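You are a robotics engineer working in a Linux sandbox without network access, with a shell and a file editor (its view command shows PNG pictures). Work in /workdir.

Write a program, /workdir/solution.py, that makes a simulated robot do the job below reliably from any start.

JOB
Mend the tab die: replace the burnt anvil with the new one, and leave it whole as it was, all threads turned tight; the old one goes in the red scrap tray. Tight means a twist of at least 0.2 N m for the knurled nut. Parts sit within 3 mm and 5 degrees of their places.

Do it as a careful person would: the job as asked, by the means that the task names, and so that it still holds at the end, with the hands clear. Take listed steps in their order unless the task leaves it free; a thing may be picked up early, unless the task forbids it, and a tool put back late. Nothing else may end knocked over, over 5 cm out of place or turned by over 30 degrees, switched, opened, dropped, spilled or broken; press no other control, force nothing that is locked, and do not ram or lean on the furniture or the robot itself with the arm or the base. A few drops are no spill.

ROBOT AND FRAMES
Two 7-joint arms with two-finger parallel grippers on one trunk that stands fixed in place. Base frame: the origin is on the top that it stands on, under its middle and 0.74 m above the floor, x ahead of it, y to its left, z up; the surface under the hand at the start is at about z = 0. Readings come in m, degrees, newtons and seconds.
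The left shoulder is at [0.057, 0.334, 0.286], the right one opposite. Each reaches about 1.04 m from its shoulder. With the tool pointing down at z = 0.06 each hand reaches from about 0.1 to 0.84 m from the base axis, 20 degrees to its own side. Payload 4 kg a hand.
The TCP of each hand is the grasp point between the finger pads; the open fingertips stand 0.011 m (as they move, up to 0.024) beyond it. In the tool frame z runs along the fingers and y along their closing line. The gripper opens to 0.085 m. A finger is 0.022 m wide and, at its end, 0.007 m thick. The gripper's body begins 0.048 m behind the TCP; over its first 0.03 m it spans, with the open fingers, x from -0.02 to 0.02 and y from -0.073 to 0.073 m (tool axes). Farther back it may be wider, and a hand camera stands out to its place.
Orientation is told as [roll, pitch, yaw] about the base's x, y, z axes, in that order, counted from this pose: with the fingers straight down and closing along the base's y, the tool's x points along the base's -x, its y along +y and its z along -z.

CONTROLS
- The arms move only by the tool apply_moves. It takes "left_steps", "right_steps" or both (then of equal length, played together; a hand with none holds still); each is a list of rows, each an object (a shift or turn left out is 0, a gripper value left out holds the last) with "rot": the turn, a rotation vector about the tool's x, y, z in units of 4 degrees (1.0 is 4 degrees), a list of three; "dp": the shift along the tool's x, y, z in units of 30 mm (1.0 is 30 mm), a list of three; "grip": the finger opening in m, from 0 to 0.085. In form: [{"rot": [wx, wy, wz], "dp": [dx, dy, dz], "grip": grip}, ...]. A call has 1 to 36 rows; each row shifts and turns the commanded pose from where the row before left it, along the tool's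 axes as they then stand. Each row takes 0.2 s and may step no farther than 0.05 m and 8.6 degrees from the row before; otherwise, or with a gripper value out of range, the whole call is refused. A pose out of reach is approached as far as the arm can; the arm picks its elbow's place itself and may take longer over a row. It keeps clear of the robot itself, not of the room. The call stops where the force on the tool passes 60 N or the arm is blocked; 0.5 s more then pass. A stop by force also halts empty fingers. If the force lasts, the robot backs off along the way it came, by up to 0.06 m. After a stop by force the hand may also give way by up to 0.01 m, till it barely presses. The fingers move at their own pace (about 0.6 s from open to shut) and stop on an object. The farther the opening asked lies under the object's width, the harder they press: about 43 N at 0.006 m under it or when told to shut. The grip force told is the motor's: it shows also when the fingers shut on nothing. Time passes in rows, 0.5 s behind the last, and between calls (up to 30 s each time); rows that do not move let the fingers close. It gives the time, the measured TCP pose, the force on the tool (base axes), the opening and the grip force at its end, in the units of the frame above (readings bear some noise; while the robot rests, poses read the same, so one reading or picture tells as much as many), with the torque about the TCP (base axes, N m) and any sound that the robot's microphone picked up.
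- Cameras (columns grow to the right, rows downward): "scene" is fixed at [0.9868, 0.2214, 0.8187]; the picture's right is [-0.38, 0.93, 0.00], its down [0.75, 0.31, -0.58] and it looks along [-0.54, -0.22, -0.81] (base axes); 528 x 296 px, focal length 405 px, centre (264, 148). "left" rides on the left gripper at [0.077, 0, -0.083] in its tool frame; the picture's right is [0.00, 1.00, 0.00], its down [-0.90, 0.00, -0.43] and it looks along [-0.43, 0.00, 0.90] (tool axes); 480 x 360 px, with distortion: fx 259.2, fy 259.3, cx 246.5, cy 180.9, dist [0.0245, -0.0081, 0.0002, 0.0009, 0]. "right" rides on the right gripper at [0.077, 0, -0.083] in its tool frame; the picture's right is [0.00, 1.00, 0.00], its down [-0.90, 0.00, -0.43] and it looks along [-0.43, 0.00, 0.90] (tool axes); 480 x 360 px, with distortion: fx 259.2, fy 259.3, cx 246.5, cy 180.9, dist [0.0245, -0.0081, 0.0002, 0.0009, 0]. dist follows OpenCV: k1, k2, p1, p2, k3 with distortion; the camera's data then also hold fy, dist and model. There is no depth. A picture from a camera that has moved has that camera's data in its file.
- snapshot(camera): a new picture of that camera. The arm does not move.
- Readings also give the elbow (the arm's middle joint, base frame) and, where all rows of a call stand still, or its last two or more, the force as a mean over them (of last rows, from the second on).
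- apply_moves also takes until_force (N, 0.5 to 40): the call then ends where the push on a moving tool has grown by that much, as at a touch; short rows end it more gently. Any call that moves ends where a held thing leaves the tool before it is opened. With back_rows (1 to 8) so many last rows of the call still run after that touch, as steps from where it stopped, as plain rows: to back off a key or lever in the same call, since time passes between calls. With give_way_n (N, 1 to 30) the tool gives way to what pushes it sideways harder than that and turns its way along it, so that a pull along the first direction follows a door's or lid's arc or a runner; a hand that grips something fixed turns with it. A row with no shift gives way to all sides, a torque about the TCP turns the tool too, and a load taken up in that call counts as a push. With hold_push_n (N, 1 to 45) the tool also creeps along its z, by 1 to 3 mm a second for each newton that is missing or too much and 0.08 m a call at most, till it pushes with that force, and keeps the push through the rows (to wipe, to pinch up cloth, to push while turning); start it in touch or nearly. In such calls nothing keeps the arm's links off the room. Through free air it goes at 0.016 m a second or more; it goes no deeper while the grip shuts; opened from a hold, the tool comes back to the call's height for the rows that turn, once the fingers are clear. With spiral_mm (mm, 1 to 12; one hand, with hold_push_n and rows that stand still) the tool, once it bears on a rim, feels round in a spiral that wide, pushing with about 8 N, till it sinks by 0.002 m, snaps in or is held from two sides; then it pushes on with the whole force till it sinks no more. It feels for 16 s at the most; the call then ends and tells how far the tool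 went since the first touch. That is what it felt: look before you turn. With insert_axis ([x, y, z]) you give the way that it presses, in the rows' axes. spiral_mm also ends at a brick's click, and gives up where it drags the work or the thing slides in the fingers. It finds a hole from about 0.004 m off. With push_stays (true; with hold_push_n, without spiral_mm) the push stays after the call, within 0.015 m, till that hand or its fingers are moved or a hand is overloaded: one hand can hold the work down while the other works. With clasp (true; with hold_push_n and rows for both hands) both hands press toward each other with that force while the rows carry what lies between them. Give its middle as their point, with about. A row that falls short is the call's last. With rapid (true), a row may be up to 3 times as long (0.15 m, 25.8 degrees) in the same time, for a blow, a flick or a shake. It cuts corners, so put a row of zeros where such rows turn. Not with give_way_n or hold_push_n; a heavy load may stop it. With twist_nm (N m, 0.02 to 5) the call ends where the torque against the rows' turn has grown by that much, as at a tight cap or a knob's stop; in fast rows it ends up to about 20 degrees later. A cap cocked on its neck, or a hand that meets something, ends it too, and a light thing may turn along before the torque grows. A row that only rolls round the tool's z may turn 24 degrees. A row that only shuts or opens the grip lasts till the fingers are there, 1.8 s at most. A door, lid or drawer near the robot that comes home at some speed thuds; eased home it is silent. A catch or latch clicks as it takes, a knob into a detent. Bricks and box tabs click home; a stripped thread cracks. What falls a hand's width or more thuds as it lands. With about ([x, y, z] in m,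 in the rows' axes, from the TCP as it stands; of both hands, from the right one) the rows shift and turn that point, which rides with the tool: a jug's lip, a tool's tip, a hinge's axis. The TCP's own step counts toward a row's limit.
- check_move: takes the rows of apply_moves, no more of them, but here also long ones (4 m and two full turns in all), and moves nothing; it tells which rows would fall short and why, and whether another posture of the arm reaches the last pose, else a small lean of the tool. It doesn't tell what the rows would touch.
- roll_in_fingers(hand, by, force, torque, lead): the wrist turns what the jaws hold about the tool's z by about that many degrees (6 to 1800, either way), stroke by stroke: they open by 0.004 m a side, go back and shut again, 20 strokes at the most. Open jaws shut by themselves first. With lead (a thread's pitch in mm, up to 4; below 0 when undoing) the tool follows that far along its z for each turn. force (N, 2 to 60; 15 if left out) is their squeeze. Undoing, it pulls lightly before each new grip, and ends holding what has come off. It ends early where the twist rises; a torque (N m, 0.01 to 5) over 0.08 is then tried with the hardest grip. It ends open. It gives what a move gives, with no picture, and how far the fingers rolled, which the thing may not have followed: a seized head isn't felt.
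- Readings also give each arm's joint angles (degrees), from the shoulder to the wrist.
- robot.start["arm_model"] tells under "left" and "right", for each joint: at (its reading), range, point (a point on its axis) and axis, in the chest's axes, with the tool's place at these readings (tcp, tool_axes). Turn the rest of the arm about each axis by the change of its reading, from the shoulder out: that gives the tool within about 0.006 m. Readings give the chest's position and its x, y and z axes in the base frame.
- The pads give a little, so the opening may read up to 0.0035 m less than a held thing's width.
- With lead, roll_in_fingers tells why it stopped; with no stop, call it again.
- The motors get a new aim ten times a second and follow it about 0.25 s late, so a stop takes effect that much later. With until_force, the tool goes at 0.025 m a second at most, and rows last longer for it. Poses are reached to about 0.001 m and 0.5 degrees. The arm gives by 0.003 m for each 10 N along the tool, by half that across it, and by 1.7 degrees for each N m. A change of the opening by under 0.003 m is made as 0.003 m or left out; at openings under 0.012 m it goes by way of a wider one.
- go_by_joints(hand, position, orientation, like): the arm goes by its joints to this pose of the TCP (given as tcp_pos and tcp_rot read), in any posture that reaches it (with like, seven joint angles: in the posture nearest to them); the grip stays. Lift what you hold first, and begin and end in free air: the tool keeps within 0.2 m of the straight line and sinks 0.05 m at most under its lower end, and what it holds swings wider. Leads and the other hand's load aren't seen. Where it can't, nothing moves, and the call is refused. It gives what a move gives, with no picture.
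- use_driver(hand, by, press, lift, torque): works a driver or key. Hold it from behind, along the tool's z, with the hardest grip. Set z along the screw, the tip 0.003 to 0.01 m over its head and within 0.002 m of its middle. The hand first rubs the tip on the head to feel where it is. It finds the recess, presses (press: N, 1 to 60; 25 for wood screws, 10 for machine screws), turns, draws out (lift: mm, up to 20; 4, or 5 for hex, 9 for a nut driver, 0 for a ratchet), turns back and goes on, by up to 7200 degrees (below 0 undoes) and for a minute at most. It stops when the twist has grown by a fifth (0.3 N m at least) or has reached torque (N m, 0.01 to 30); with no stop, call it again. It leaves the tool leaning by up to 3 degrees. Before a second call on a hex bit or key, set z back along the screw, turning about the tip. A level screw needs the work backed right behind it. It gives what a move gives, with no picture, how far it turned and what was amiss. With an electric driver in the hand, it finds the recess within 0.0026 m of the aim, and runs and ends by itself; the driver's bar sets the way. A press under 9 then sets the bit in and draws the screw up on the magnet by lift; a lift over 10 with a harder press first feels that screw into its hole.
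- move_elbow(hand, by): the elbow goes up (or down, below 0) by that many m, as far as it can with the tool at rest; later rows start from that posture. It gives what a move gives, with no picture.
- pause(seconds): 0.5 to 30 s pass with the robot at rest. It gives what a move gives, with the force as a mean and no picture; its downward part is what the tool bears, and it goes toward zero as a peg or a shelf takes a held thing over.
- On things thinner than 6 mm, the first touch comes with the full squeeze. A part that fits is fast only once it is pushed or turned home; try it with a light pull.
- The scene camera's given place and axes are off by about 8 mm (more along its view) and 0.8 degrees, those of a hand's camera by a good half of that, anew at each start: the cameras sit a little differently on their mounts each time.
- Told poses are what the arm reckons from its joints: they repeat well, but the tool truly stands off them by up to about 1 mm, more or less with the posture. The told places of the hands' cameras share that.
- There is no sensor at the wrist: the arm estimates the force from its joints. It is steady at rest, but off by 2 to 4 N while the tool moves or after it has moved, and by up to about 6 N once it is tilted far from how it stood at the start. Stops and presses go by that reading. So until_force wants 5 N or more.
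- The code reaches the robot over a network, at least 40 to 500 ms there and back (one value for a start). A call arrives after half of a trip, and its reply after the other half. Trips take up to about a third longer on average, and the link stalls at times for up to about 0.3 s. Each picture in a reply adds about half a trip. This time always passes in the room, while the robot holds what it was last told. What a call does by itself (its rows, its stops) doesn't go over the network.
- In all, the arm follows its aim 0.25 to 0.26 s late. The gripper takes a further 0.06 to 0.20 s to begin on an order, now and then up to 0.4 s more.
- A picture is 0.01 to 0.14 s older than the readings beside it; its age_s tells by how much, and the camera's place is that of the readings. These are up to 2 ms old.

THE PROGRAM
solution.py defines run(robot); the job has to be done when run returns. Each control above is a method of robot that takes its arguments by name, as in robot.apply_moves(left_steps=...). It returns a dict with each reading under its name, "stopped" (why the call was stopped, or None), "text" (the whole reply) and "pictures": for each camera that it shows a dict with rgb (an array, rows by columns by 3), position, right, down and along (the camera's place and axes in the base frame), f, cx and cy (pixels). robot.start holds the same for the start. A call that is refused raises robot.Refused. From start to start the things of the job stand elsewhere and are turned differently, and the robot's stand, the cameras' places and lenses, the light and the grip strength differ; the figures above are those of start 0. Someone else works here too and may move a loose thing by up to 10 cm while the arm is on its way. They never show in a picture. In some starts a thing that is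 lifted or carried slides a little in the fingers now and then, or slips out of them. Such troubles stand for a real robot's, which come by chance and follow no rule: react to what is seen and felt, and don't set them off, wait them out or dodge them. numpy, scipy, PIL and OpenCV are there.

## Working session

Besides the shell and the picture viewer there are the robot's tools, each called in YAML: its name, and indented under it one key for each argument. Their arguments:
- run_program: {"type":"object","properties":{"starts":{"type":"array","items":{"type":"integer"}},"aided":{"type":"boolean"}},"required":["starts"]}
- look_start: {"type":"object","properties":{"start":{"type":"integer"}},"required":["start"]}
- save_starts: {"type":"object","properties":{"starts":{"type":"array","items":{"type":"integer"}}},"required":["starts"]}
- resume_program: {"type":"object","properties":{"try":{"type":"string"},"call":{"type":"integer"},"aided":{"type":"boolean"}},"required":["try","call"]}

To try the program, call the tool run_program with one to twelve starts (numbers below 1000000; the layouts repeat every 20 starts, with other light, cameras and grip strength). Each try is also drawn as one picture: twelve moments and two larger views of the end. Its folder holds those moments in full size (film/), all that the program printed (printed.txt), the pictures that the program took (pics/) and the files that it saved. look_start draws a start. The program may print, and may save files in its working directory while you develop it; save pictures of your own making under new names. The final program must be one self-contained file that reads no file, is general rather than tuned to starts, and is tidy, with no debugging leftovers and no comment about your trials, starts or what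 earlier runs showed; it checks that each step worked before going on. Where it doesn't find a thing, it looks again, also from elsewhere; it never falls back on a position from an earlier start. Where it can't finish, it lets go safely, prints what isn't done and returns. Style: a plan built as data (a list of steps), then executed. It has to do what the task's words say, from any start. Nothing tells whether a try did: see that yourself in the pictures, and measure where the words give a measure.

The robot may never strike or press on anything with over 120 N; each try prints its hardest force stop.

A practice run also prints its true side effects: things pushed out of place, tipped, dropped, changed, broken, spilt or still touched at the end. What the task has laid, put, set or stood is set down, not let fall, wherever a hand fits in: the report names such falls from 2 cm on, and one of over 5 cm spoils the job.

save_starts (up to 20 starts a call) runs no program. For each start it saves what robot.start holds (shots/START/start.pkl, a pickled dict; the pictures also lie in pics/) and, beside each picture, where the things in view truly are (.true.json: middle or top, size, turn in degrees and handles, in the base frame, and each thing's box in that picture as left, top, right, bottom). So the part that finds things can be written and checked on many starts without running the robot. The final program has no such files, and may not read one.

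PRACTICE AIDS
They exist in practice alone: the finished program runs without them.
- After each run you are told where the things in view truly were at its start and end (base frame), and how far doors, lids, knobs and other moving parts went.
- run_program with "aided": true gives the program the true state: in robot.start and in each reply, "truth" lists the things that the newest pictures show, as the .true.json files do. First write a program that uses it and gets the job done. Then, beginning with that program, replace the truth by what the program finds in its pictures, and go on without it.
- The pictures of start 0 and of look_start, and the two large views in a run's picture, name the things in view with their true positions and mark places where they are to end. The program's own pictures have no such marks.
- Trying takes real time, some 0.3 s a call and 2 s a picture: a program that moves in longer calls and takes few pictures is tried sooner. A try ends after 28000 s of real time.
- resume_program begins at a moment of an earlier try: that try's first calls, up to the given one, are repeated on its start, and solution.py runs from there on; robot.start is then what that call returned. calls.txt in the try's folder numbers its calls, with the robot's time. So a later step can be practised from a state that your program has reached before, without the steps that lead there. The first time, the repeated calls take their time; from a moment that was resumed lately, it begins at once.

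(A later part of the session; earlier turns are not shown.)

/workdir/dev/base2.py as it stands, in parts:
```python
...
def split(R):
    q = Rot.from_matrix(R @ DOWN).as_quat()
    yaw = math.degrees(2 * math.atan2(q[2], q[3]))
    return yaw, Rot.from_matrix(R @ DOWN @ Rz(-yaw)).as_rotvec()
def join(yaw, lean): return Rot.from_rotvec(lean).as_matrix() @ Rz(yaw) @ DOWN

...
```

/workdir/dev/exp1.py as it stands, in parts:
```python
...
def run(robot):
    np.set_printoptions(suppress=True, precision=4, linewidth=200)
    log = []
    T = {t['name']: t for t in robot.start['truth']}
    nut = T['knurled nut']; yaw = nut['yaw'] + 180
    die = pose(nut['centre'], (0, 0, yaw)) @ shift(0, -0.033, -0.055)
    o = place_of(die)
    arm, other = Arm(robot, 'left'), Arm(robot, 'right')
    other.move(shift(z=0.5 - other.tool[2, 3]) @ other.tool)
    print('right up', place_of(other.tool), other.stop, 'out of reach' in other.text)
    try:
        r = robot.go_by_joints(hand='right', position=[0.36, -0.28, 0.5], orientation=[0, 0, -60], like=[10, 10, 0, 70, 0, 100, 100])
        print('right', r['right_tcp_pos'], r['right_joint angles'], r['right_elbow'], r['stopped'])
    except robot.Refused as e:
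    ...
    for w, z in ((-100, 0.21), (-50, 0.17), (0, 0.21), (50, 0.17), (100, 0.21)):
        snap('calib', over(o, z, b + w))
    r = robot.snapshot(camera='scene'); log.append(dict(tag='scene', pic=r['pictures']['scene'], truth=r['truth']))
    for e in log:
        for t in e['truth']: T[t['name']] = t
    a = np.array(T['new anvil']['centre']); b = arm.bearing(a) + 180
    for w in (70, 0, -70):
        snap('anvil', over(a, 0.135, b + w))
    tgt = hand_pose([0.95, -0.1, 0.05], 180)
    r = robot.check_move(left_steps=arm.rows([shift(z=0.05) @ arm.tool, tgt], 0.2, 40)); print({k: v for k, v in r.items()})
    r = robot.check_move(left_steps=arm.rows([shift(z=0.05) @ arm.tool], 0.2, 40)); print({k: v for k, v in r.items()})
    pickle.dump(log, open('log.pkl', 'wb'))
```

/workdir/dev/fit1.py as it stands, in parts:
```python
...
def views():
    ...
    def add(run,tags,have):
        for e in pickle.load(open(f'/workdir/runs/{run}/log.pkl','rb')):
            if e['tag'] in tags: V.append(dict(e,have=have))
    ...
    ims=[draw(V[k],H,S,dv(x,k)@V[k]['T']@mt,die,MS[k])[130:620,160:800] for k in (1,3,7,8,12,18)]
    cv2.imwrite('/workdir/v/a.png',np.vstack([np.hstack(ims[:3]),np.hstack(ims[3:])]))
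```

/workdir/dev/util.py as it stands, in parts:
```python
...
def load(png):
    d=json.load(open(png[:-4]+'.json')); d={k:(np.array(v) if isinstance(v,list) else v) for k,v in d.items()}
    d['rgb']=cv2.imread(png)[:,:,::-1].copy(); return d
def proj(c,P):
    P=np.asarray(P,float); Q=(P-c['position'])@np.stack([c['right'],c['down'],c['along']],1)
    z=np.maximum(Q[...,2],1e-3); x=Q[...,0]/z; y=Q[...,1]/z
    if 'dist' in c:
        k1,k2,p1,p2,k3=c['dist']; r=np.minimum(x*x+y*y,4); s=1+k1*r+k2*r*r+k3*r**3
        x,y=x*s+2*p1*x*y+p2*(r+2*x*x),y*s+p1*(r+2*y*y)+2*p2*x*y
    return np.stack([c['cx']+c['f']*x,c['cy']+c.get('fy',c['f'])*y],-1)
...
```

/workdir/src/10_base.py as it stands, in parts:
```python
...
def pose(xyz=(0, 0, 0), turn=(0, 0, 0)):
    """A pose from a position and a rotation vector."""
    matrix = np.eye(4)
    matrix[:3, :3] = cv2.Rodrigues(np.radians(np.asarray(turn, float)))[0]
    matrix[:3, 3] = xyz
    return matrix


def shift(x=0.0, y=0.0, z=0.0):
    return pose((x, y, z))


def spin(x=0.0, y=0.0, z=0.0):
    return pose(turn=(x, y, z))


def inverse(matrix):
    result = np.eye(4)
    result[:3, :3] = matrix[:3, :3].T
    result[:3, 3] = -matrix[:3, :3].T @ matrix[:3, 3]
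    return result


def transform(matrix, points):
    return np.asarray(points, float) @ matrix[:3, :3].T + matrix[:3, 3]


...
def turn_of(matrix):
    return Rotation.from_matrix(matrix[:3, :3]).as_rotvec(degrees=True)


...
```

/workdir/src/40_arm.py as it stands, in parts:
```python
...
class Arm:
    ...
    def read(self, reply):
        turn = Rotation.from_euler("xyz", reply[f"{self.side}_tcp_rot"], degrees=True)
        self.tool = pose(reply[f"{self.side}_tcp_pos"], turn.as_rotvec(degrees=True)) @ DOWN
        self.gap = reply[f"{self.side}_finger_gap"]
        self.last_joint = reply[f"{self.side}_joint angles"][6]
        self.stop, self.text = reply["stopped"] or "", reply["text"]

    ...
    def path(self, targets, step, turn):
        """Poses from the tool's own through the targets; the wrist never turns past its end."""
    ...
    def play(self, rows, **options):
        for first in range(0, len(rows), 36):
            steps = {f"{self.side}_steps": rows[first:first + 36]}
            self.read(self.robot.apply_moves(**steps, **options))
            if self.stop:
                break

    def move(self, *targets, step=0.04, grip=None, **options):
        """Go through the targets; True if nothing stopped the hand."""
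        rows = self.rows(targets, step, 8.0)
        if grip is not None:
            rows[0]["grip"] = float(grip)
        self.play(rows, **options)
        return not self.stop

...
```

```bash
cd /workdir; cut -c1-700 runs/013_start2/printed.txt | head -12; cut -c1-200 runs/013_start4/printed.txt | head -11
```

```text
right up [0.3737 0.0314 0.5009]  False
right [0.3602, -0.2803, 0.5] [11.8, 1.0, 2.9, 69.9, -0.2, 109.2, 111.0] [0.0681, -0.3341, 0.7069] None
survey True  err [0.1654 0.0831 0.4   ] settle [ 0.  -0.1  0. ] mount [ 77.3453  -0.1023 -83.4657] w 0 0.7
calib True  err [0.8655 0.0345 0.4   ] settle [-0.3  0.   0.1] mount [ 76.854   -0.396  -83.2322] w -100 96.7
calib True  err [-0.8345 -0.1655 -1.    ] settle [ 0.1 -0.1  0.5] mount [ 77.5122   0.0511 -83.6299] w -50 50.1
calib True  err [ 0.4655 -0.1655  0.5   ] settle [-0.1 -0.1 -0.3] mount [ 77.1536   0.4047 -83.3348] w 0 3.6
calib True  err [0.2655 0.0345 0.2   ] settle [0.1 0.  0.3] mount [ 77.0711   0.5755 -83.3737] w 50 -41.2
calib True  err [-0.7345  0.1345 -0.4   ] settle [0.1 0.1 0.1] mount [ 76.4708   0.697  -83.6307] w 100 -88.6
anvil True  err [-0.6  0.6 -0.1] settle [-0.1 -0.5  0.5] mount [ 76.6062   0.3079 -83.7042] w 70 -54.1
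anvil True  err [ 0.8 -0.1  0. ] settle [ 0.   0.  -0.1] mount [ 77.1846  -0.1863 -83.4309] w 0 4.8
anvil True  err [-0.7  0.3  0.1] settle [ 0.1 -0.2  0.2] mount [ 77.5802  -0.1276 -83.5953] w -70 63.7
{'stopped': None, 'text': 'left hand would fall short: row 4, 5 (row 4: joint 4 at its end (1 is at the shoulder); short by 0.117 m and 9.0 degrees; no clear posture reaches the last pose from here)', 'left hand would fall short': 'row 4, 5 (row 4: joint 4 at its end (1 is at the shoulder); short by 0.117 m and 9.0 degrees; no clear posture reaches the last pose from here)', 'truth': [{'name': 'new anvil', 'centre': [0.48, 0.451, 0.014], 'size': [0.014, 0.02, 0.028], 'yaw': -115.0, 'tilt': 0, 'foot_top_z': [0.0, 0.028]}, {'name': 'keeper plate', 'centre': [0.431, 0.347, 0.044], 'size': [0.052, 0.061, 0.008], 'yaw': -135.0, 'tilt': 0, 'foot_top_z': [0.04, 0.048]}, {'name': 'upper die shoe', '
right up [ 0.4258 -0.1739  0.5   ]  False
right [0.36, -0.2797, 0.5001] [2.7, 1.0, -6.6, 69.9, 0.0, 108.9, 110.9] [0.067, -0.335, 0.707] None
survey True  err [ 0.0937 -0.346   0.    ] settle [0.1 0.4 0.1] mount [ 76.7311  -0.6955 -83.6697] w 0 -2.3
calib True  err [0.2 0.6 0.1] settle [-0.2 -0.9 -0.2] mount [ 77.1497  -0.351  -83.565 ] w -100 86.0
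calib True  err [ 0.4  0.  -0.3] settle [0.1 0.2 0.3] mount [ 76.0318  -0.6616 -83.5664] w -50 41.7
calib True  err [-0.2 -0.5  0.9] settle [-0.1 -0.1 -0.4] mount [ 76.4577  -0.2093 -83.3664] w 0 -2.2
calib True  err [-0.7  0.6 -0.9] settle [0.1 0.  0.4] mount [ 77.4256  -0.1631 -83.7706] w 50 -45.7
calib True  err [0.1 0.1 1.1] settle [-0.3 -0.3 -0.5] mount [ 77.0697   0.6839 -83.3957] w 100 -90.8
anvil True  err [-0.4  0.7 -0.3] settle [0.1 0.  0. ] mount [ 77.5067  -0.1644 -83.5715] w 70 -65.3
anvil True  err [ 0.1 -1.   0. ] settle [0.1 0.1 0. ] mount [ 76.5389  -0.8505 -83.7298] w 0 -6.2
anvil True  err [ 0.3  0.1 -0.3] settle [-0.2 -0.4  0. ] mount [ 76.8407  -0.0421 -83.6   ] w -70 54.2
```

```bash
cd /workdir; python - <<'E'
s=open('src/40_arm.py').read()
s=s.replace('''        self.play(rows, **options)
        return not self.stop''','''        self.play(rows if options else rows + [{}] * 3, **options)
        return not self.stop''')
open('src/40_arm.py','w').write(s)
s=open('dev/exp1.py').read()
s=s.replace("    log = []\n","    log = []\n    import sys; out=open('out.txt','w'); print=lambda *a: out.write(' '.join(map(str,a))+'\\n')\n")
s=s[:s.index("    tgt = hand_pose")]+"    pickle.dump(log, open('log.pkl', 'wb')); out.close()\n"
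open('dev/exp1.py','w').write(s)
E
cat src/10_base.py src/20_shapes.py src/40_arm.py dev/exp1.py > solution.py
```

```text
(no output)
```

run_program:
  starts: [0,1,3,5,8,9,10,12,13,17,18,19]
  aided: true

```text
start 0: the program ran to its end; ended at 48 s after 30 calls; force stops 0; side effects: none; picture: runs/014_start0/film.png
truly, at the start (base frame, m): anvil middle [0.511, 0.025, 0.038], turned -180.0 degrees; new anvil middle [0.423, -0.079, 0.014], turned -96.0 degrees; keeper plate middle [0.5, 0.041, 0.044], turned -180.0 degrees; upper die shoe middle [0.5, 0.013, 0.073], turned -180.0 degrees; knurled nut middle [0.5, 0.058, 0.055], turned -180.0 degrees; stop bar middle [0.5, 0.007, 0.096], turned 180.0 degrees; burnt anvil middle [0.489, 0.025, 0.038], turned -180.0 degrees; red scrap tray top [0.715, -0.03, 0.004], turned -177.0 degrees; die leaflet middle [0.441, -0.297, 0.133], turned 165.0 degrees; anvil holder middle [0.35, -0.065, 0.005], turned 180.0 degrees; scrap tray middle [0.715, -0.03, 0.015], turned -177.0 degrees
truly, at the end (base frame, m): anvil middle [0.511, 0.025, 0.038], turned -180.0 degrees; new anvil middle [0.423, -0.079, 0.014], turned -96.0 degrees; keeper plate middle [0.5, 0.041, 0.044], turned -180.0 degrees; upper die shoe middle [0.5, 0.013, 0.073], turned -180.0 degrees; knurled nut middle [0.5, 0.058, 0.055], turned -180.0 degrees; stop bar middle [0.5, 0.007, 0.096], turned 180.0 degrees; burnt anvil middle [0.489, 0.025, 0.038], turned -180.0 degrees; red scrap tray top [0.715, -0.03, 0.004], turned -177.0 degrees; anvil holder middle [0.35, -0.065, 0.005], turned 180.0 degrees; die leaflet middle [0.441, -0.297, 0.133], turned 165.0 degrees; scrap tray middle [0.715, -0.03, 0.015], turned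 -177.0 degrees

start 1: the program ran to its end; ended at 42 s after 30 calls; force stops 0; side effects: none; picture: runs/014_start1/film.png
truly, at the start (base frame, m): anvil middle [0.511, 0.075, 0.038], turned -180.0 degrees; new anvil middle [0.587, 0.003, 0.014], turned 86.0 degrees; keeper plate middle [0.5, 0.091, 0.044], turned -180.0 degrees; upper die shoe middle [0.5, 0.063, 0.073], turned -180.0 degrees; knurled nut middle [0.5, 0.108, 0.055], turned -180.0 degrees; stop bar middle [0.5, 0.057, 0.096], turned 180.0 degrees; burnt anvil middle [0.489, 0.075, 0.038], turned -180.0 degrees; red scrap tray top [0.715, 0.02, 0.004], turned -177.0 degrees; anvil holder middle [0.35, -0.015, 0.005], turned 180.0 degrees; die leaflet middle [0.592, -0.294, 0.133], turned 179.0 degrees
truly, at the end (base frame, m): anvil middle [0.511, 0.075, 0.038], turned -180.0 degrees; new anvil middle [0.587, 0.003, 0.014], turned 86.0 degrees; keeper plate middle [0.5, 0.091, 0.044], turned -180.0 degrees; upper die shoe middle [0.5, 0.063, 0.073], turned -180.0 degrees; knurled nut middle [0.5, 0.108, 0.055], turned -180.0 degrees; stop bar middle [0.5, 0.057, 0.096], turned 180.0 degrees; burnt anvil middle [0.489, 0.075, 0.038], turned -180.0 degrees; red scrap tray top [0.715, 0.02, 0.004], turned -177.0 degrees; scrap tray middle [0.715, 0.02, 0.015], turned -177.0 degrees; anvil holder middle [0.35, -0.015, 0.005], turned 180.0 degrees; die leaflet middle [0.592, -0.294, 0.133], turned 179.0 degrees

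start 3: the program ran to its end; ended at 43 s after 30 calls; force stops 0; side effects: none; picture: runs/014_start3/film.png
truly, at the start (base frame, m): new anvil middle [0.474, -0.117, 0.014], turned 171.0 degrees; keeper plate middle [0.55, 0.091, 0.044], turned -180.0 degrees; upper die shoe middle [0.55, 0.063, 0.073], turned -180.0 degrees; knurled nut middle [0.55, 0.108, 0.055], turned -180.0 degrees; stop bar middle [0.55, 0.057, 0.096], turned 180.0 degrees; red scrap tray top [0.765, 0.02, 0.004], turned -177.0 degrees; die leaflet middle [0.524, -0.276, 0.133], turned 174.0 degrees; anvil holder middle [0.4, -0.015, 0.005], turned 180.0 degrees
truly, at the end (base frame, m): anvil middle [0.561, 0.075, 0.038], turned -180.0 degrees; new anvil middle [0.474, -0.117, 0.014], turned 171.0 degrees; keeper plate middle [0.55, 0.091, 0.044], turned -180.0 degrees; upper die shoe middle [0.55, 0.063, 0.073], turned -180.0 degrees; knurled nut middle [0.55, 0.108, 0.055], turned -180.0 degrees; stop bar middle [0.55, 0.057, 0.096], turned 180.0 degrees; burnt anvil middle [0.539, 0.075, 0.038], turned -180.0 degrees; red scrap tray top [0.765, 0.02, 0.004], turned -177.0 degrees; die leaflet middle [0.524, -0.276, 0.133], turned 174.0 degrees; anvil holder middle [0.4, -0.015, 0.005], turned 180.0 degrees; scrap tray middle [0.765, 0.02, 0.015], turned -177.0 degrees

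start 5: the program ran to its end; ended at 42 s after 30 calls; force stops 0; side effects: none; picture: runs/014_start5/film.png
truly, at the start (base frame, m): new anvil middle [0.435, 0.042, 0.014], turned -172.0 degrees; keeper plate middle [0.6, 0.091, 0.044], turned -180.0 degrees; upper die shoe middle [0.6, 0.063, 0.073], turned -180.0 degrees; knurled nut middle [0.6, 0.108, 0.055], turned -180.0 degrees; stop bar middle [0.6, 0.057, 0.096], turned 180.0 degrees; red scrap tray top [0.575, -0.053, 0.004], turned 161.0 degrees; die leaflet middle [0.54, -0.252, 0.133], turned -175.0 degrees; anvil holder middle [0.45, -0.015, 0.005], turned 180.0 degrees; scrap tray middle [0.575, -0.053, 0.015], turned 161.0 degrees
truly, at the end (base frame, m): new anvil middle [0.435, 0.042, 0.014], turned -172.0 degrees; keeper plate middle [0.6, 0.091, 0.044], turned -180.0 degrees; upper die shoe middle [0.6, 0.063, 0.073], turned -180.0 degrees; knurled nut middle [0.6, 0.108, 0.055], turned -180.0 degrees; stop bar middle [0.6, 0.057, 0.096], turned 180.0 degrees; red scrap tray top [0.575, -0.053, 0.004], turned 161.0 degrees; anvil holder middle [0.45, -0.015, 0.005], turned 180.0 degrees; scrap tray middle [0.575, -0.053, 0.015], turned 161.0 degrees; die leaflet middle [0.54, -0.252, 0.133], turned -175.0 degrees

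start 8: the program ran to its end; ended at 51 s after 30 calls; force stops 0; side effects: none; picture: runs/014_start8/film.png
truly, at the start (base frame, m): new anvil middle [0.468, 0.262, 0.014], turned -96.0 degrees; keeper plate middle [0.36, 0.276, 0.044], turned -135.0 degrees; upper die shoe middle [0.38, 0.257, 0.073], turned -135.0 degrees; knurled nut middle [0.348, 0.288, 0.055], turned -135.0 degrees; stop bar middle [0.384, 0.252, 0.096], turned -135.0 degrees; red scrap tray top [0.562, 0.378, 0.004], turned -132.0 degrees; die leaflet middle [0.582, -0.001, 0.133], turned -119.0 degrees; anvil holder middle [0.329, 0.095, 0.005], turned -135.0 degrees; yellow plug middle [0.694, 0.616, 0.007], turned 135.0 degrees; scrap tray middle [0.562, 0.378, 0.015], turned -132.0 degrees; black plug middle [0.717, 0.568, 0.007], turned 135.0 degrees; red plug middle [0.749, 0.529, 0.007], turned 135.0 degrees; blue plug middle [0.796, 0.505, 0.007], turned 135.0 degrees
truly, at the end (base frame, m): anvil middle [0.379, 0.273, 0.038], turned -135.0 degrees; new anvil middle [0.468, 0.262, 0.014], turned -96.0 degrees; keeper plate middle [0.36, 0.276, 0.044], turned -135.0 degrees; upper die shoe middle [0.38, 0.257, 0.073], turned -135.0 degrees; knurled nut middle [0.348, 0.288, 0.055], turned -135.0 degrees; stop bar middle [0.384, 0.252, 0.096], turned -135.0 degrees; burnt anvil middle [0.364, 0.257, 0.038], turned -135.0 degrees; scrap tray middle [0.562, 0.378, 0.015], turned -132.0 degrees; anvil holder middle [0.329, 0.095, 0.005], turned -135.0 degrees; die leaflet middle [0.582, -0.001, 0.133], turned -119.0 degrees; yellow plug middle [0.694, 0.616, 0.007], turned 135.0 degrees

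start 9: the program ran to its end; ended at 46 s after 30 calls; force stops 0; side effects: none; picture: runs/014_start9/film.png
truly, at the start (base frame, m): new anvil middle [0.418, 0.131, 0.014], turned 145.0 degrees; keeper plate middle [0.325, 0.241, 0.044], turned -135.0 degrees; upper die shoe middle [0.344, 0.221, 0.073], turned -135.0 degrees; knurled nut middle [0.313, 0.253, 0.055], turned -135.0 degrees; stop bar middle [0.349, 0.217, 0.096], turned -135.0 degrees; red scrap tray top [0.527, 0.343, 0.004], turned -132.0 degrees; die leaflet middle [0.529, -0.07, 0.133], turned -143.0 degrees; anvil holder middle [0.293, 0.06, 0.005], turned -135.0 degrees; yellow plug middle [0.659, 0.58, 0.007], turned 135.0 degrees; black plug middle [0.681, 0.532, 0.007], turned 135.0 degrees; scrap tray middle [0.527, 0.343, 0.015], turned -132.0 degrees
truly, at the end (base frame, m): anvil middle [0.344, 0.237, 0.038], turned -135.0 degrees; new anvil middle [0.418, 0.131, 0.014], turned 145.0 degrees; keeper plate middle [0.325, 0.241, 0.044], turned -135.0 degrees; upper die shoe middle [0.344, 0.221, 0.073], turned -135.0 degrees; knurled nut middle [0.313, 0.253, 0.055], turned -135.0 degrees; stop bar middle [0.349, 0.217, 0.096], turned -135.0 degrees; red scrap tray top [0.527, 0.343, 0.004], turned -132.0 degrees; anvil holder middle [0.293, 0.06, 0.005], turned -135.0 degrees; die leaflet middle [0.529, -0.07, 0.133], turned -143.0 degrees; scrap tray middle [0.527, 0.343, 0.015], turned -132.0 degrees

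start 10: the program ran to its end; ended at 44 s after 30 calls; force stops 0; side effects: none; picture: runs/014_start10/film.png
truly, at the start (base frame, m): anvil middle [0.611, 0.025, 0.038], turned -180.0 degrees; new anvil middle [0.713, 0.061, 0.01], turned -27.0 degrees; keeper plate middle [0.6, 0.041, 0.044], turned -180.0 degrees; upper die shoe middle [0.6, 0.013, 0.073], turned -180.0 degrees; knurled nut middle [0.6, 0.058, 0.055], turned -180.0 degrees; stop bar middle [0.6, 0.007, 0.096], turned 180.0 degrees; burnt anvil middle [0.589, 0.025, 0.038], turned -180.0 degrees; red scrap tray top [0.815, -0.03, 0.004], turned -177.0 degrees; die leaflet middle [0.506, -0.271, 0.133], turned 177.0 degrees; anvil holder middle [0.45, -0.065, 0.005], turned 180.0 degrees
truly, at the end (base frame, m): new anvil middle [0.713, 0.061, 0.01], turned -27.0 degrees; keeper plate middle [0.6, 0.041, 0.044], turned -180.0 degrees; upper die shoe middle [0.6, 0.013, 0.073], turned -180.0 degrees; knurled nut middle [0.6, 0.058, 0.055], turned -180.0 degrees; stop bar middle [0.6, 0.007, 0.096], turned 180.0 degrees; red scrap tray top [0.815, -0.03, 0.004], turned -177.0 degrees; scrap tray middle [0.815, -0.03, 0.015], turned -177.0 degrees; anvil holder middle [0.45, -0.065, 0.005], turned 180.0 degrees; die leaflet middle [0.506, -0.271, 0.133], turned 177.0 degrees

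start 12: the program ran to its end; ended at 44 s after 30 calls; force stops 0; side effects: none; picture: runs/014_start12/film.png
truly, at the start (base frame, m): new anvil middle [0.413, -0.051, 0.014], turned -46.0 degrees; keeper plate middle [0.5, 0.041, 0.044], turned -180.0 degrees; upper die shoe middle [0.5, 0.013, 0.073], turned -180.0 degrees; knurled nut middle [0.5, 0.058, 0.055], turned -180.0 degrees; stop bar middle [0.5, 0.007, 0.096], turned 180.0 degrees; red scrap tray top [0.537, -0.079, 0.004], turned -170.0 degrees; die leaflet middle [0.407, -0.267, 0.133], turned -176.0 degrees; anvil holder middle [0.35, -0.065, 0.005], turned 180.0 degrees; scrap tray middle [0.537, -0.079, 0.015], turned -170.0 degrees
truly, at the end (base frame, m): anvil middle [0.511, 0.025, 0.038], turned -180.0 degrees; new anvil middle [0.413, -0.051, 0.014], turned -46.0 degrees; keeper plate middle [0.5, 0.041, 0.044], turned -180.0 degrees; upper die shoe middle [0.5, 0.013, 0.073], turned -180.0 degrees; knurled nut middle [0.5, 0.058, 0.055], turned -180.0 degrees; stop bar middle [0.5, 0.007, 0.096], turned 180.0 degrees; burnt anvil middle [0.489, 0.025, 0.038], turned -180.0 degrees; red scrap tray top [0.537, -0.079, 0.004], turned -170.0 degrees; anvil holder middle [0.35, -0.065, 0.005], turned 180.0 degrees; scrap tray middle [0.537, -0.079, 0.015], turned -170.0 degrees; die leaflet middle [0.407, -0.267, 0.133], turned -176.0 degrees

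start 13: the program ran to its end; ended at 44 s after 30 calls; force stops 0; side effects: none; picture: runs/014_start13/film.png
truly, at the start (base frame, m): new anvil middle [0.519, 0.304, 0.014], turned 6.0 degrees; keeper plate middle [0.466, 0.382, 0.044], turned -135.0 degrees; upper die shoe middle [0.486, 0.363, 0.073], turned -135.0 degrees; knurled nut middle [0.454, 0.394, 0.055], turned -135.0 degrees; stop bar middle [0.49, 0.358, 0.096], turned -135.0 degrees; red scrap tray top [0.668, 0.484, 0.004], turned -132.0 degrees; anvil holder middle [0.435, 0.201, 0.005], turned -135.0 degrees; scrap tray middle [0.668, 0.484, 0.015], turned -132.0 degrees
truly, at the end (base frame, m): anvil middle [0.485, 0.379, 0.038], turned -135.0 degrees; new anvil middle [0.519, 0.304, 0.014], turned 6.0 degrees; keeper plate middle [0.466, 0.382, 0.044], turned -135.0 degrees; upper die shoe middle [0.486, 0.363, 0.073], turned -135.0 degrees; knurled nut middle [0.454, 0.394, 0.055], turned -135.0 degrees; stop bar middle [0.49, 0.358, 0.096], turned -135.0 degrees; burnt anvil middle [0.47, 0.364, 0.038], turned -135.0 degrees; red scrap tray top [0.668, 0.484, 0.004], turned -132.0 degrees; anvil holder middle [0.435, 0.201, 0.005], turned -135.0 degrees; die leaflet middle [0.753, 0.211, 0.133], turned -142.0 degrees; scrap tray middle [0.668, 0.484, 0.015], turned -132.0 degrees

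start 17: the program ran to its end; ended at 43 s after 30 calls; force stops 0; side effects: none; picture: runs/014_start17/film.png
truly, at the start (base frame, m): anvil middle [0.511, 0.025, 0.038], turned -180.0 degrees; new anvil middle [0.428, -0.167, 0.014], turned -157.0 degrees; keeper plate middle [0.5, 0.041, 0.044], turned -180.0 degrees; upper die shoe middle [0.5, 0.013, 0.073], turned -180.0 degrees; knurled nut middle [0.5, 0.058, 0.055], turned -180.0 degrees; stop bar middle [0.5, 0.007, 0.096], turned 180.0 degrees; burnt anvil middle [0.489, 0.025, 0.038], turned -180.0 degrees; red scrap tray top [0.501, 0.134, 0.004], turned 165.0 degrees; anvil holder middle [0.35, -0.065, 0.005], turned 180.0 degrees; scrap tray middle [0.501, 0.134, 0.015], turned 165.0 degrees; die leaflet middle [0.531, -0.347, 0.133], turned 179.0 degrees
truly, at the end (base frame, m): anvil middle [0.511, 0.025, 0.038], turned -180.0 degrees; new anvil middle [0.428, -0.167, 0.014], turned -157.0 degrees; keeper plate middle [0.5, 0.041, 0.044], turned -180.0 degrees; upper die shoe middle [0.5, 0.013, 0.073], turned -180.0 degrees; knurled nut middle [0.5, 0.058, 0.055], turned -180.0 degrees; stop bar middle [0.5, 0.007, 0.096], turned 180.0 degrees; burnt anvil middle [0.489, 0.025, 0.038], turned -180.0 degrees; red scrap tray top [0.501, 0.134, 0.004], turned 165.0 degrees; anvil holder middle [0.35, -0.065, 0.005], turned 180.0 degrees; die leaflet middle [0.531, -0.347, 0.133], turned 179.0 degrees; scrap tray middle [0.501, 0.134, 0.015], turned 165.0 degrees

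start 18: the program ran to its end; ended at 45 s after 30 calls; force stops 0; side effects: none; picture: runs/014_start18/film.png
truly, at the start (base frame, m): anvil middle [0.561, 0.075, 0.038], turned -180.0 degrees; new anvil middle [0.598, -0.016, 0.014], turned 39.0 degrees; keeper plate middle [0.55, 0.091, 0.044], turned -180.0 degrees; upper die shoe middle [0.55, 0.063, 0.073], turned -180.0 degrees; knurled nut middle [0.55, 0.108, 0.055], turned -180.0 degrees; stop bar middle [0.55, 0.057, 0.096], turned 180.0 degrees; burnt anvil middle [0.539, 0.075, 0.038], turned -180.0 degrees; red scrap tray top [0.765, 0.02, 0.004], turned -177.0 degrees; die leaflet middle [0.448, -0.24, 0.133], turned 177.0 degrees; anvil holder middle [0.4, -0.015, 0.005], turned 180.0 degrees; scrap tray middle [0.765, 0.02, 0.015], turned -177.0 degrees
truly, at the end (base frame, m): anvil middle [0.561, 0.075, 0.038], turned -180.0 degrees; new anvil middle [0.598, -0.016, 0.014], turned 39.0 degrees; keeper plate middle [0.55, 0.091, 0.044], turned -180.0 degrees; upper die shoe middle [0.55, 0.063, 0.073], turned -180.0 degrees; knurled nut middle [0.55, 0.108, 0.055], turned -180.0 degrees; stop bar middle [0.55, 0.057, 0.096], turned 180.0 degrees; burnt anvil middle [0.539, 0.075, 0.038], turned -180.0 degrees; red scrap tray top [0.765, 0.02, 0.004], turned -177.0 degrees; scrap tray middle [0.765, 0.02, 0.015], turned -177.0 degrees; anvil holder middle [0.4, -0.015, 0.005], turned 180.0 degrees; die leaflet middle [0.448, -0.24, 0.133], turned 177.0 degrees; red plug middle [1.004, -0.005, 0.007], turned 90.0 degrees; black plug middle [1.008, 0.045, 0.007], turned 90.0 degrees; blue plug middle [1.02, -0.055, 0.007], turned 90.0 degrees

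start 19: the program ran to its end; ended at 29 s after 30 calls; force stops 0; side effects: none; picture: runs/014_start19/film.png
truly, at the start (base frame, m): new anvil middle [0.464, 0.024, 0.014], turned -138.0 degrees; keeper plate middle [0.6, 0.041, 0.044], turned -180.0 degrees; upper die shoe middle [0.6, 0.013, 0.073], turned -180.0 degrees; knurled nut middle [0.6, 0.058, 0.055], turned -180.0 degrees; stop bar middle [0.6, 0.007, 0.096], turned 180.0 degrees; red scrap tray top [0.604, 0.151, 0.004], turned -40.0 degrees; anvil holder middle [0.45, -0.065, 0.005], turned 180.0 degrees; die leaflet middle [0.682, -0.266, 0.133], turned 170.0 degrees; scrap tray middle [0.604, 0.151, 0.015], turned -40.0 degrees
truly, at the end (base frame, m): new anvil middle [0.464, 0.024, 0.014], turned -138.0 degrees; keeper plate middle [0.6, 0.041, 0.044], turned -180.0 degrees; upper die shoe middle [0.6, 0.013, 0.073], turned -180.0 degrees; knurled nut middle [0.6, 0.058, 0.055], turned -180.0 degrees; stop bar middle [0.6, 0.007, 0.096], turned 180.0 degrees; red scrap tray top [0.604, 0.151, 0.004], turned -40.0 degrees; anvil holder middle [0.45, -0.065, 0.005], turned 180.0 degrees; scrap tray middle [0.604, 0.151, 0.015], turned -40.0 degrees; die leaflet middle [0.682, -0.266, 0.133], turned 170.0 degrees
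```

```bash
cd /workdir; cut -c1-140 runs/014_start0/out.txt | tail -9; for i in 0 1 3 5 8 9 10 12 13 17 18 19; do head -2 runs/014_start$i/out.txt | tr '\n' ' ' | cut -c1-150; echo; done; grep -h False runs/014*/out.txt | grep -v right | cut -c1-150; cat > dev/ms.py <<'E'
import sys, pickle, cv2, numpy as np, glob
# ms.py pattern cols scale idx...   one row of chosen log entries for each run
runs=sorted(glob.glob('/workdir/runs/'+sys.argv[1]+'/log.pkl')); cols=int(sys.argv[2]); sc=float(sys.argv[3]); ims=[]
for r in runs:
    log=pickle.load(open(r,'rb'))
    for i in sys.argv[4:]:
        im=cv2.resize(log[int(i)]['pic']['rgb'][::-1,::-1,::-1].copy(),None,fx=sc,fy=sc,interpolation=cv2.INTER_AREA); cv2.putText(im,r.split('/')[-2]+' '+i,(5,15),0,0.5,(0,255,255),1); ims.append(im)
while len(ims)%cols: ims.append(ims[0]*0)
cv2.imwrite('/workdir/v/a.png',np.vstack([np.hstack(ims[i:i+cols]) for i in range(0,len(ims),cols)]))
E
python dev/ms.py '01[34]*' 6 0.66 0 8
```

```text
survey True  err [-0.0064 -0.0037 -0.2   ] settle [0. 0. 0.] mount [ 77.3921  -0.3141 -83.3667] w 0 -12.6
calib True  err [ 0.   0.2 -0.5] settle [ 0.1 -0.1  0. ] mount [ 76.648   -0.5943 -83.5681] w -100 73.9
calib True  err [ 0.2 -0.1  0.5] settle [ 0.  -0.1 -0.1] mount [ 77.1178  -0.1342 -83.4004] w -50 28.8
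calib True  err [-0.4  0.5  0.8] settle [ 0.1  0.1 -0.1] mount [ 77.4319  -0.1582 -83.365 ] w 0 -13.2
calib True  err [ 0.6 -0.1 -0.2] settle [0.  0.1 0. ] mount [ 77.1309   0.3758 -83.2   ] w 50 -58.0
calib True  err [ 0.4 -0.8 -0.6] settle [-0.1  0.   0. ] mount [ 76.8702   0.3802 -83.6361] w 100 -100.9
anvil True  err [ 0.1  0.3 -0.2] settle [0.1 0.  0.1] mount [ 77.228    0.3078 -83.6316] w 70 -78.5
anvil True  err [ 0.1  0.2 -0.3] settle [0.1 0.  0.1] mount [ 77.2014  -0.331  -83.7306] w 0 -18.9
anvil True  err [ 0.3  0.3 -0.3] settle [-0.1  0.   0. ] mount [ 76.9053  -0.3161 -83.6   ] w -70 42.1
right up [ 0.4923 -0.2287  0.5   ]  False right [0.36, -0.2799, 0.4996] [3.7, 0.9, -5.7, 70.0, 0.2, 108.8, 110.8] [0.0671, -0.3351, 0.707] None 

right up [ 0.3652 -0.0904  0.4997]  False right [0.3601, -0.2803, 0.4997] [6.8, 0.9, -2.1, 70.0, -0.3, 108.9, 110.9] [0.0669, -0.335, 0.7069] None 

right up [ 0.4489 -0.0985  0.4998]  False right [0.36, -0.2805, 0.5004] [5.4, 1.2, -3.6, 69.6, -0.2, 109.3, 110.8] [0.069, -0.3349, 0.7072] None 

right up [ 0.4326 -0.1534  0.4999]  False right [0.3599, -0.2798, 0.5004] [5.4, 1.0, -3.8, 69.8, 0.0, 109.0, 110.8] [0.0669, -0.335, 0.707] None 

right up [0.3753 0.0199 0.5005]  False right [0.3597, -0.2799, 0.4999] [10.9, 1.0, 1.9, 69.9, -0.2, 109.3, 110.8] [0.0681, -0.334, 0.7069] None 

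right up [0.3711 0.059  0.4847]  True right [0.3596, -0.2805, 0.4996] [12.4, 0.7, 3.4, 70.3, 0.0, 108.9, 111.0] [0.066, -0.334, 0.7071] None 

right up [ 0.4394 -0.134   0.4998]  False right [0.3602, -0.2805, 0.5004] [5.0, 1.0, -4.2, 69.8, 0.1, 109.1, 110.7] [0.0682, -0.3349, 0.7069] None 

right up [ 0.4246 -0.1762  0.5   ]  False right [0.3597, -0.2801, 0.4999] [3.9, 1.0, -5.5, 69.8, 0.0, 109.0, 110.7] [0.0669, -0.3351, 0.707] None 

right up [0.3734 0.0303 0.4959]  True right [0.3599, -0.2803, 0.5005] [11.5, 0.9, 2.3, 69.9, 0.0, 109.2, 110.7] [0.0679, -0.334, 0.707] None 

right up [ 0.3541 -0.1275  0.5001]  False right [0.3604, -0.2799, 0.5] [-1.8, 1.5, -11.3, 69.4, 0.1, 109.3, 110.5] [0.0689, -0.336, 0.7061] None 

right up [ 0.4527 -0.0802  0.4996]  False right [0.3602, -0.2797, 0.5006] [15.5, 0.7, 6.6, 70.0, -0.3, 109.1, 111.0] [0.0671, -0.334, 0.707] None 

right up [ 0.4361 -0.1445  0.4992]  False right [0.3601, -0.2807, 0.5001] [5.2, 1.0, -3.9, 69.9, -0.1, 109.0, 111.1] [0.0671, -0.3348, 0.7071] None 

anvil False  err [-0.2  0.5  0. ] settle [0.  0.  0.1] mount [ 76.5314  -0.4112 -83.6337] w 70 -67.8
anvil False  err [ 0.3 -0.3 -0.1] settle [0. 0. 0.] mount [ 76.4237  -0.1729 -83.4333] w 0 0.8
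anvil False  err [ 0.  -0.6  0. ] settle [ 0.  -0.1  0. ] mount [ 76.6478   0.5164 -83.6704] w -70 69.6
```

View /workdir/v/a.png

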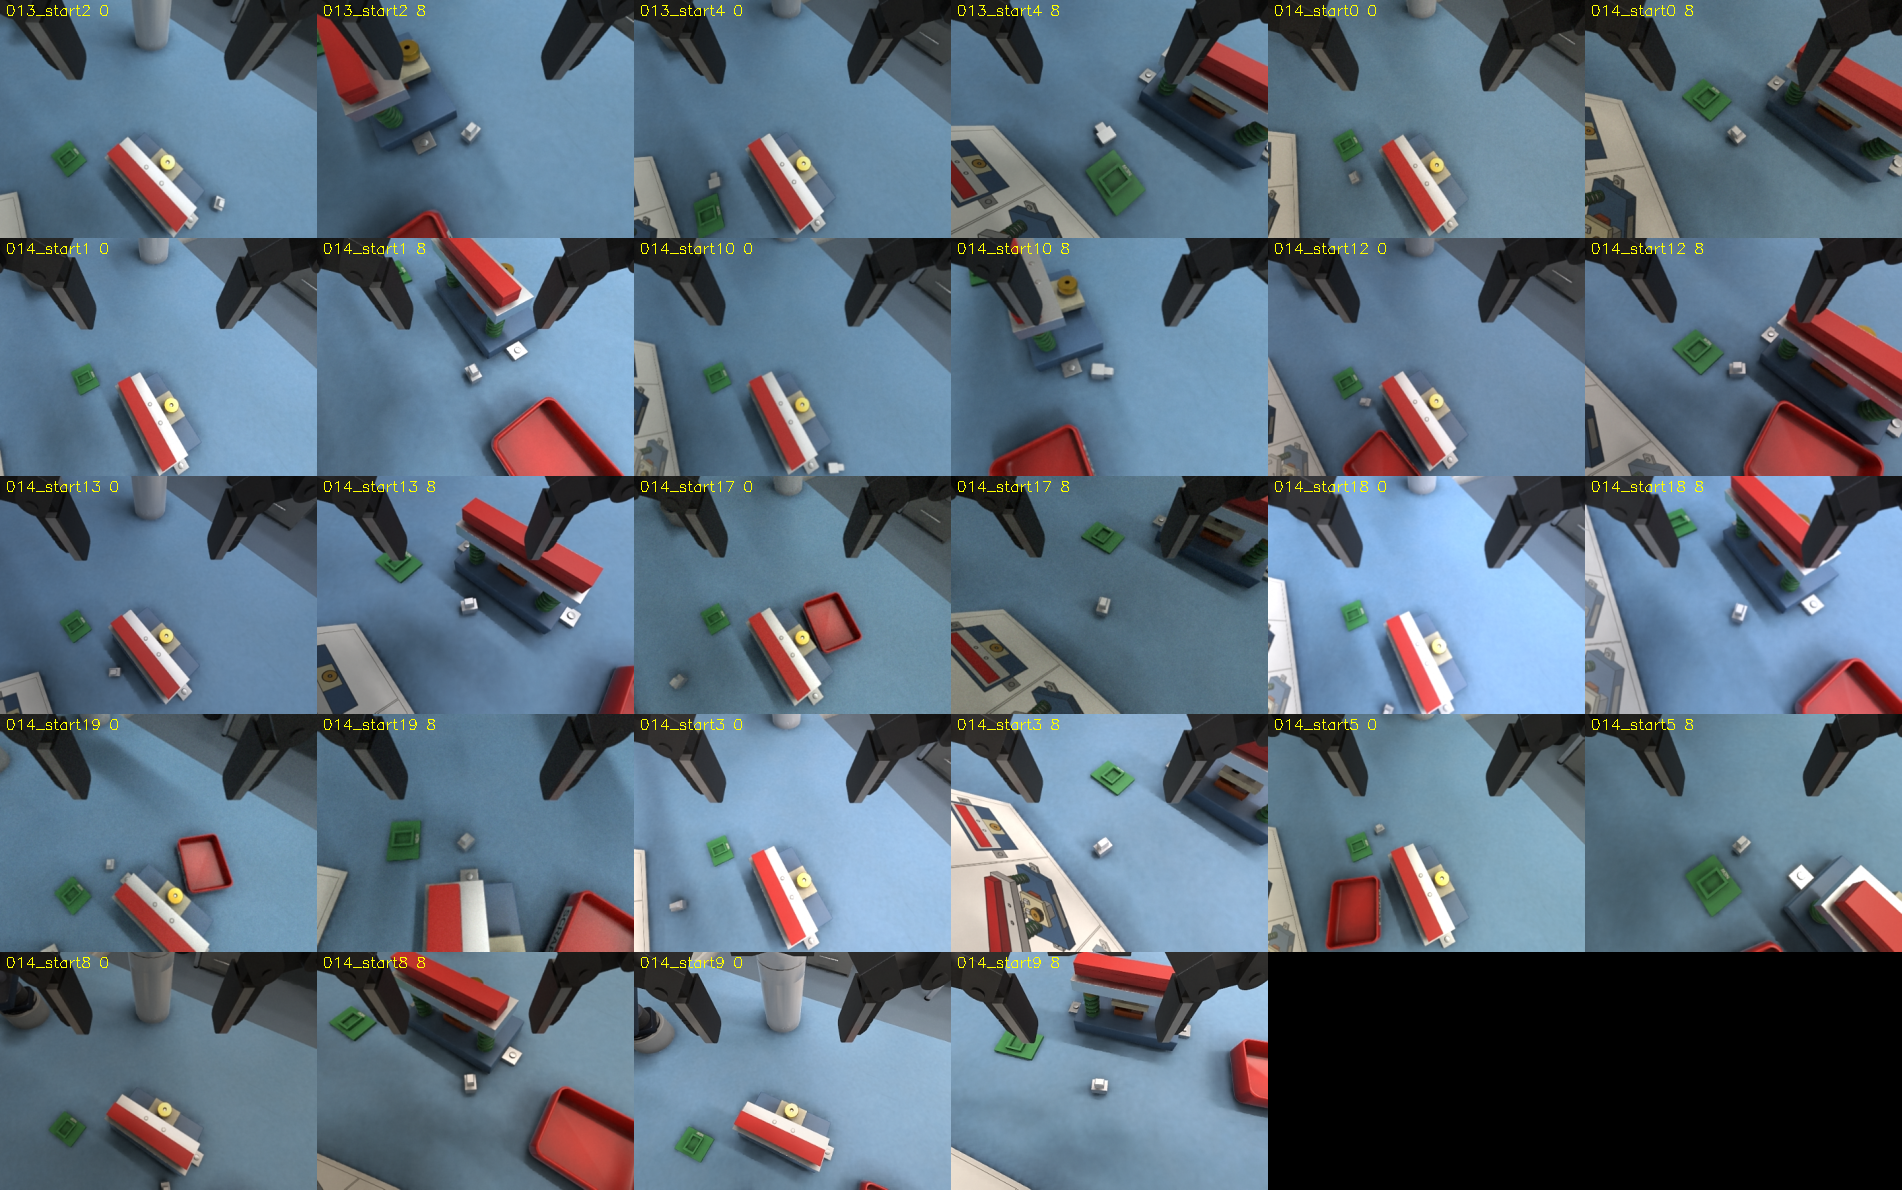

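```bash
cd /workdir; cat > dev/lib.py <<'E'
import glob, pickle, json, sys, time
for f in sorted(glob.glob('/workdir/src/*.py')): exec(compile(open(f).read(), f, 'exec'))
np.set_printoptions(suppress=True, linewidth=200, precision=2)
def logs(pat): 
    for r in sorted(glob.glob(f'/workdir/runs/{pat}/log.pkl'), key=lambda r: int(r.split('start')[1].split('/')[0])):
        log = pickle.load(open(r, 'rb'))
        for e in log:
            if 'tcp' in e: e['tool'] = np.eye(4); e['tool'][:3, 3], e['tool'][:3, :3] = e['tcp']
        yield r.split('/')[-2], log
def things(log):
    T = {}
    for e in log:
        for t in e['truth'] or []: T.setdefault(t['name'], t)
    return T
def true_die(T):
    nut = T['knurled nut']; return pose(nut['centre'], (0, 0, nut['yaw'] + 180)) @ shift(0, -0.033, -0.055)
def save(ims, cols, out='/workdir/v/a.png'):
    ims = list(ims)
    while len(ims) % cols: ims.append(ims[0] * 0)
    cv2.imwrite(out, np.vstack([np.hstack(ims[i:i + cols]) for i in range(0, len(ims), cols)]))
E
cat > /tmp/a.py <<'E'
exec(open('/workdir/dev/lib.py').read())
sys.path.insert(0,'/workdir/dev'); from util import proj
M=[]
P=dict(table=[(0,.2,0),(-.1,.15,0),(.1,.2,0),(-.05,.09,0),(0,-.06,0),(.12,.06,0)],bar=[(x,-.018,.103) for x in(-.03,0,.03)],shoe=[(x,.004,.086) for x in(-.04,0,.04)],nut=[(0,.041,.062),(.008,.033,.062),(-.008,.033,.062)],keeper=[(.02,.04,.048),(-.02,.04,.048)],base=[(.05,.04,.02),(-.05,.04,.02)])
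for name,log in logs('01[34]*'):
    die=true_die(things(log)); out={k:[] for k in P}; tabs=[]
    for e in log:
        p=e['pic']; im=cv2.GaussianBlur(p['rgb'].astype(np.float32),(0,0),1)+8
        ch=np.log(im[...,:2]/im[...,2:]); blue=(ch[...,0]<-0.15)&(im[...,2]>60); t=np.median(ch[blue],0); lum=np.median(im[blue].mean(1))
        if e['tag']=='scene': sc=(t,lum); continue
        cam=np.eye(4); cam[:3,:3]=np.stack([p['right'],p['down'],p['along']],1); cam[:3,3]=p['position']; m=inverse(e['tool'])@cam; M.append(np.r_[m[:3,3]*1000,turn_of(spin(y=25.5)@m@spin(z=-90))])
        tabs.append(np.r_[t,lum])
        if e['tag']!='anvil':
            for k in P:
                uv=proj(p,transform(die,P[k])).round().astype(int); uv=uv[(uv>0).all(1)&(uv<[479,359]).all(1)]
                out[k]+=list(np.c_[ch[uv[:,1],uv[:,0]],im[uv[:,1],uv[:,0]].mean(1)/lum])
    tabs=np.array(tabs); print(name[4:].ljust(7),'sc',sc[0],'T',tabs.mean(0),tabs.std(0),*[k[0]+str(np.median(v,0)) for k,v in out.items() if k!='table'])
print(np.array2string(np.mean(M,0),precision=3),np.std(M,0))
E
python /tmp/a.py
```

```text
start0  sc [-0.32 -0.11] T [ -0.34  -0.12 126.37] [0.01 0.   6.87] b[1.21 0.13 0.81] s[0.05 0.03 1.87] n[0.69 0.6  1.44] k[0.24 0.18 1.32] b[-0.27 -0.12  0.95]
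start1  sc [-0.42 -0.17] T [ -0.44  -0.18 142.85] [0.   0.   5.85] b[1.08 0.05 0.8 ] s[0.   0.   1.73] n[0.41 0.36 1.3 ] k[0.16 0.13 1.32] b[-0.36 -0.19  0.96]
start2  sc [-0.48 -0.18] T [ -0.45  -0.17 131.23] [ 0.01  0.   10.24] b[1.   0.05 0.81] s[-0.02 -0.01  1.9 ] n[0.5  0.48 1.64] k[0.16 0.14 1.29] b[-0.36 -0.17  0.95]
start3  sc [-0.4  -0.17] T [ -0.37  -0.16 173.26] [ 0.01  0.   10.25] b[1.15 0.07 0.77] s[0.   0.   1.45] n[0.35 0.35 1.32] k[0.21 0.14 1.24] b[-0.3  -0.17  0.94]
start4  sc [-0.47 -0.19] T [ -0.44  -0.17 126.28] [0.   0.   6.29] b[1.07 0.07 0.78] s[0.02 0.01 1.71] n[0.62 0.58 1.64] k[0.18 0.15 1.29] b[-0.34 -0.16  0.95]
start5  sc [-0.34 -0.12] T [ -0.36  -0.12 142.62] [0.01 0.   9.1 ] b[1.22 0.13 0.72] s[0.12 0.07 1.3 ] n[0.71 0.64 1.25] k[0.24 0.19 1.19] b[-0.26 -0.11  0.91]
start8  sc [-0.32 -0.12] T [ -0.31  -0.11 114.38] [0.01 0.   4.64] b[1.24 0.13 0.76] s[0.14 0.06 1.73] n[0.89 0.73 1.56] k[0.3  0.21 1.27] b[-0.19 -0.1   0.94]
start9  sc [-0.4  -0.17] T [ -0.35  -0.14 159.59] [ 0.01  0.   10.56] b[1.15 0.09 0.76] s[0.05 0.03 1.5 ] n[0.41 0.35 1.09] k[0.2  0.14 1.1 ] b[-0.26 -0.14  0.91]
start10 sc [-0.35 -0.14] T [ -0.45  -0.17 137.92] [0.01 0.   9.59] b[1.09 0.07 0.76] s[-0.01  0.    1.8 ] n[0.62 0.57 1.45] k[0.15 0.13 1.31] b[-0.38 -0.18  0.97]
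start12 sc [-0.26 -0.13] T [ -0.41  -0.18 139.24] [ 0.    0.   10.61] b[1.08 0.05 0.76] s[0.02 0.   1.7 ] n[0.54 0.53 1.48] k[0.21 0.14 1.28] b[-0.29 -0.17  0.94]
start13 sc [-0.47 -0.19] T [ -0.47  -0.21 127.62] [0.01 0.   7.98] b[1.04 0.02 0.8 ] s[ 0.02 -0.01  1.61] n[0.43 0.4  1.16] k[0.15 0.11 1.33] b[-0.36 -0.2   1.01]
start17 sc [-0.38 -0.13] T [ -0.4   -0.13 118.08] [0.01 0.   4.92] b[1.15 0.12 0.79] s[0.07 0.05 1.51] n[0.61 0.54 1.24] k[0.21 0.18 1.27] b[-0.31 -0.13  0.98]
start18 sc [-0.41 -0.17] T [ -0.48  -0.23 166.66] [0.01 0.   9.89] b[ 0.97 -0.01  0.78] s[-0.   -0.02  1.43] n[0.14 0.11 1.2 ] k[-0.02  0.    1.21] b[-0.41 -0.23  0.97]
start19 sc [-0.39 -0.13] T [ -0.44  -0.16 120.04] [0.   0.   5.67] b[1.16 0.09 0.72] s[0.02 0.03 1.69] n[0.64 0.54 1.34] k[0.19 0.17 1.28] b[-0.34 -0.16  0.93]
[ 76.869  -0.106 -83.501  -0.011   0.007  -0.02 ] [0.38 0.39 0.16 0.07 0.06 0.06]
```

```bash
cd /workdir; cat > /tmp/a.py <<'E'
exec(open('/workdir/dev/lib.py').read())
ims=[]
L=dict(logs('01[0134]*'))
for name,idx in (('014_start17',(0,8,6)),('014_start18',(0,8,6)),('014_start8',(0,9,6)),('014_start19',(3,9,6)),('011_start6',(8,12,28))):
    for i in idx:
        p=L[name][i]['pic']; im=cv2.GaussianBlur(p['rgb'].astype(np.float32),(0,0),0.8)+8
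        ch=np.log(np.stack([im[...,0]/im[...,2],im[...,0]/im[...,1]],-1)); blue=(ch[...,0]<-0.2)&(im[...,2]>60); t=np.median(ch[blue],0); lum=im.mean(2)/np.median(im[blue].mean(1))
        w,r=(ch-t).transpose(2,0,1); o=np.zeros(im.shape,np.uint8)+60
        o[(abs(w)<0.1)&(abs(r)<0.07)]=(200,120,40)
        o[(abs(w)<0.1)&(abs(r)<0.07)&(lum<0.55)]=(120,60,20)
        pale=(w>0.17)&(r>0.05)&(r<0.8)&(lum>0.5)
        o[pale]=(200,200,200); o[pale&(w>0.55)]=(130,220,220); o[pale&(w>0.9)]=(0,170,220); o[r>0.8]=(0,0,255); o[lum<0.42]=0
        f=lambda a:cv2.resize(a[::-1,::-1] if L[name][i]['tag']!='scene' else a,(320,240),interpolation=cv2.INTER_AREA)
        ims+=[f(p['rgb'][:,:,::-1]),f(o)]
save(ims,6)
E
python /tmp/a.py
```

```text
(no output)
```

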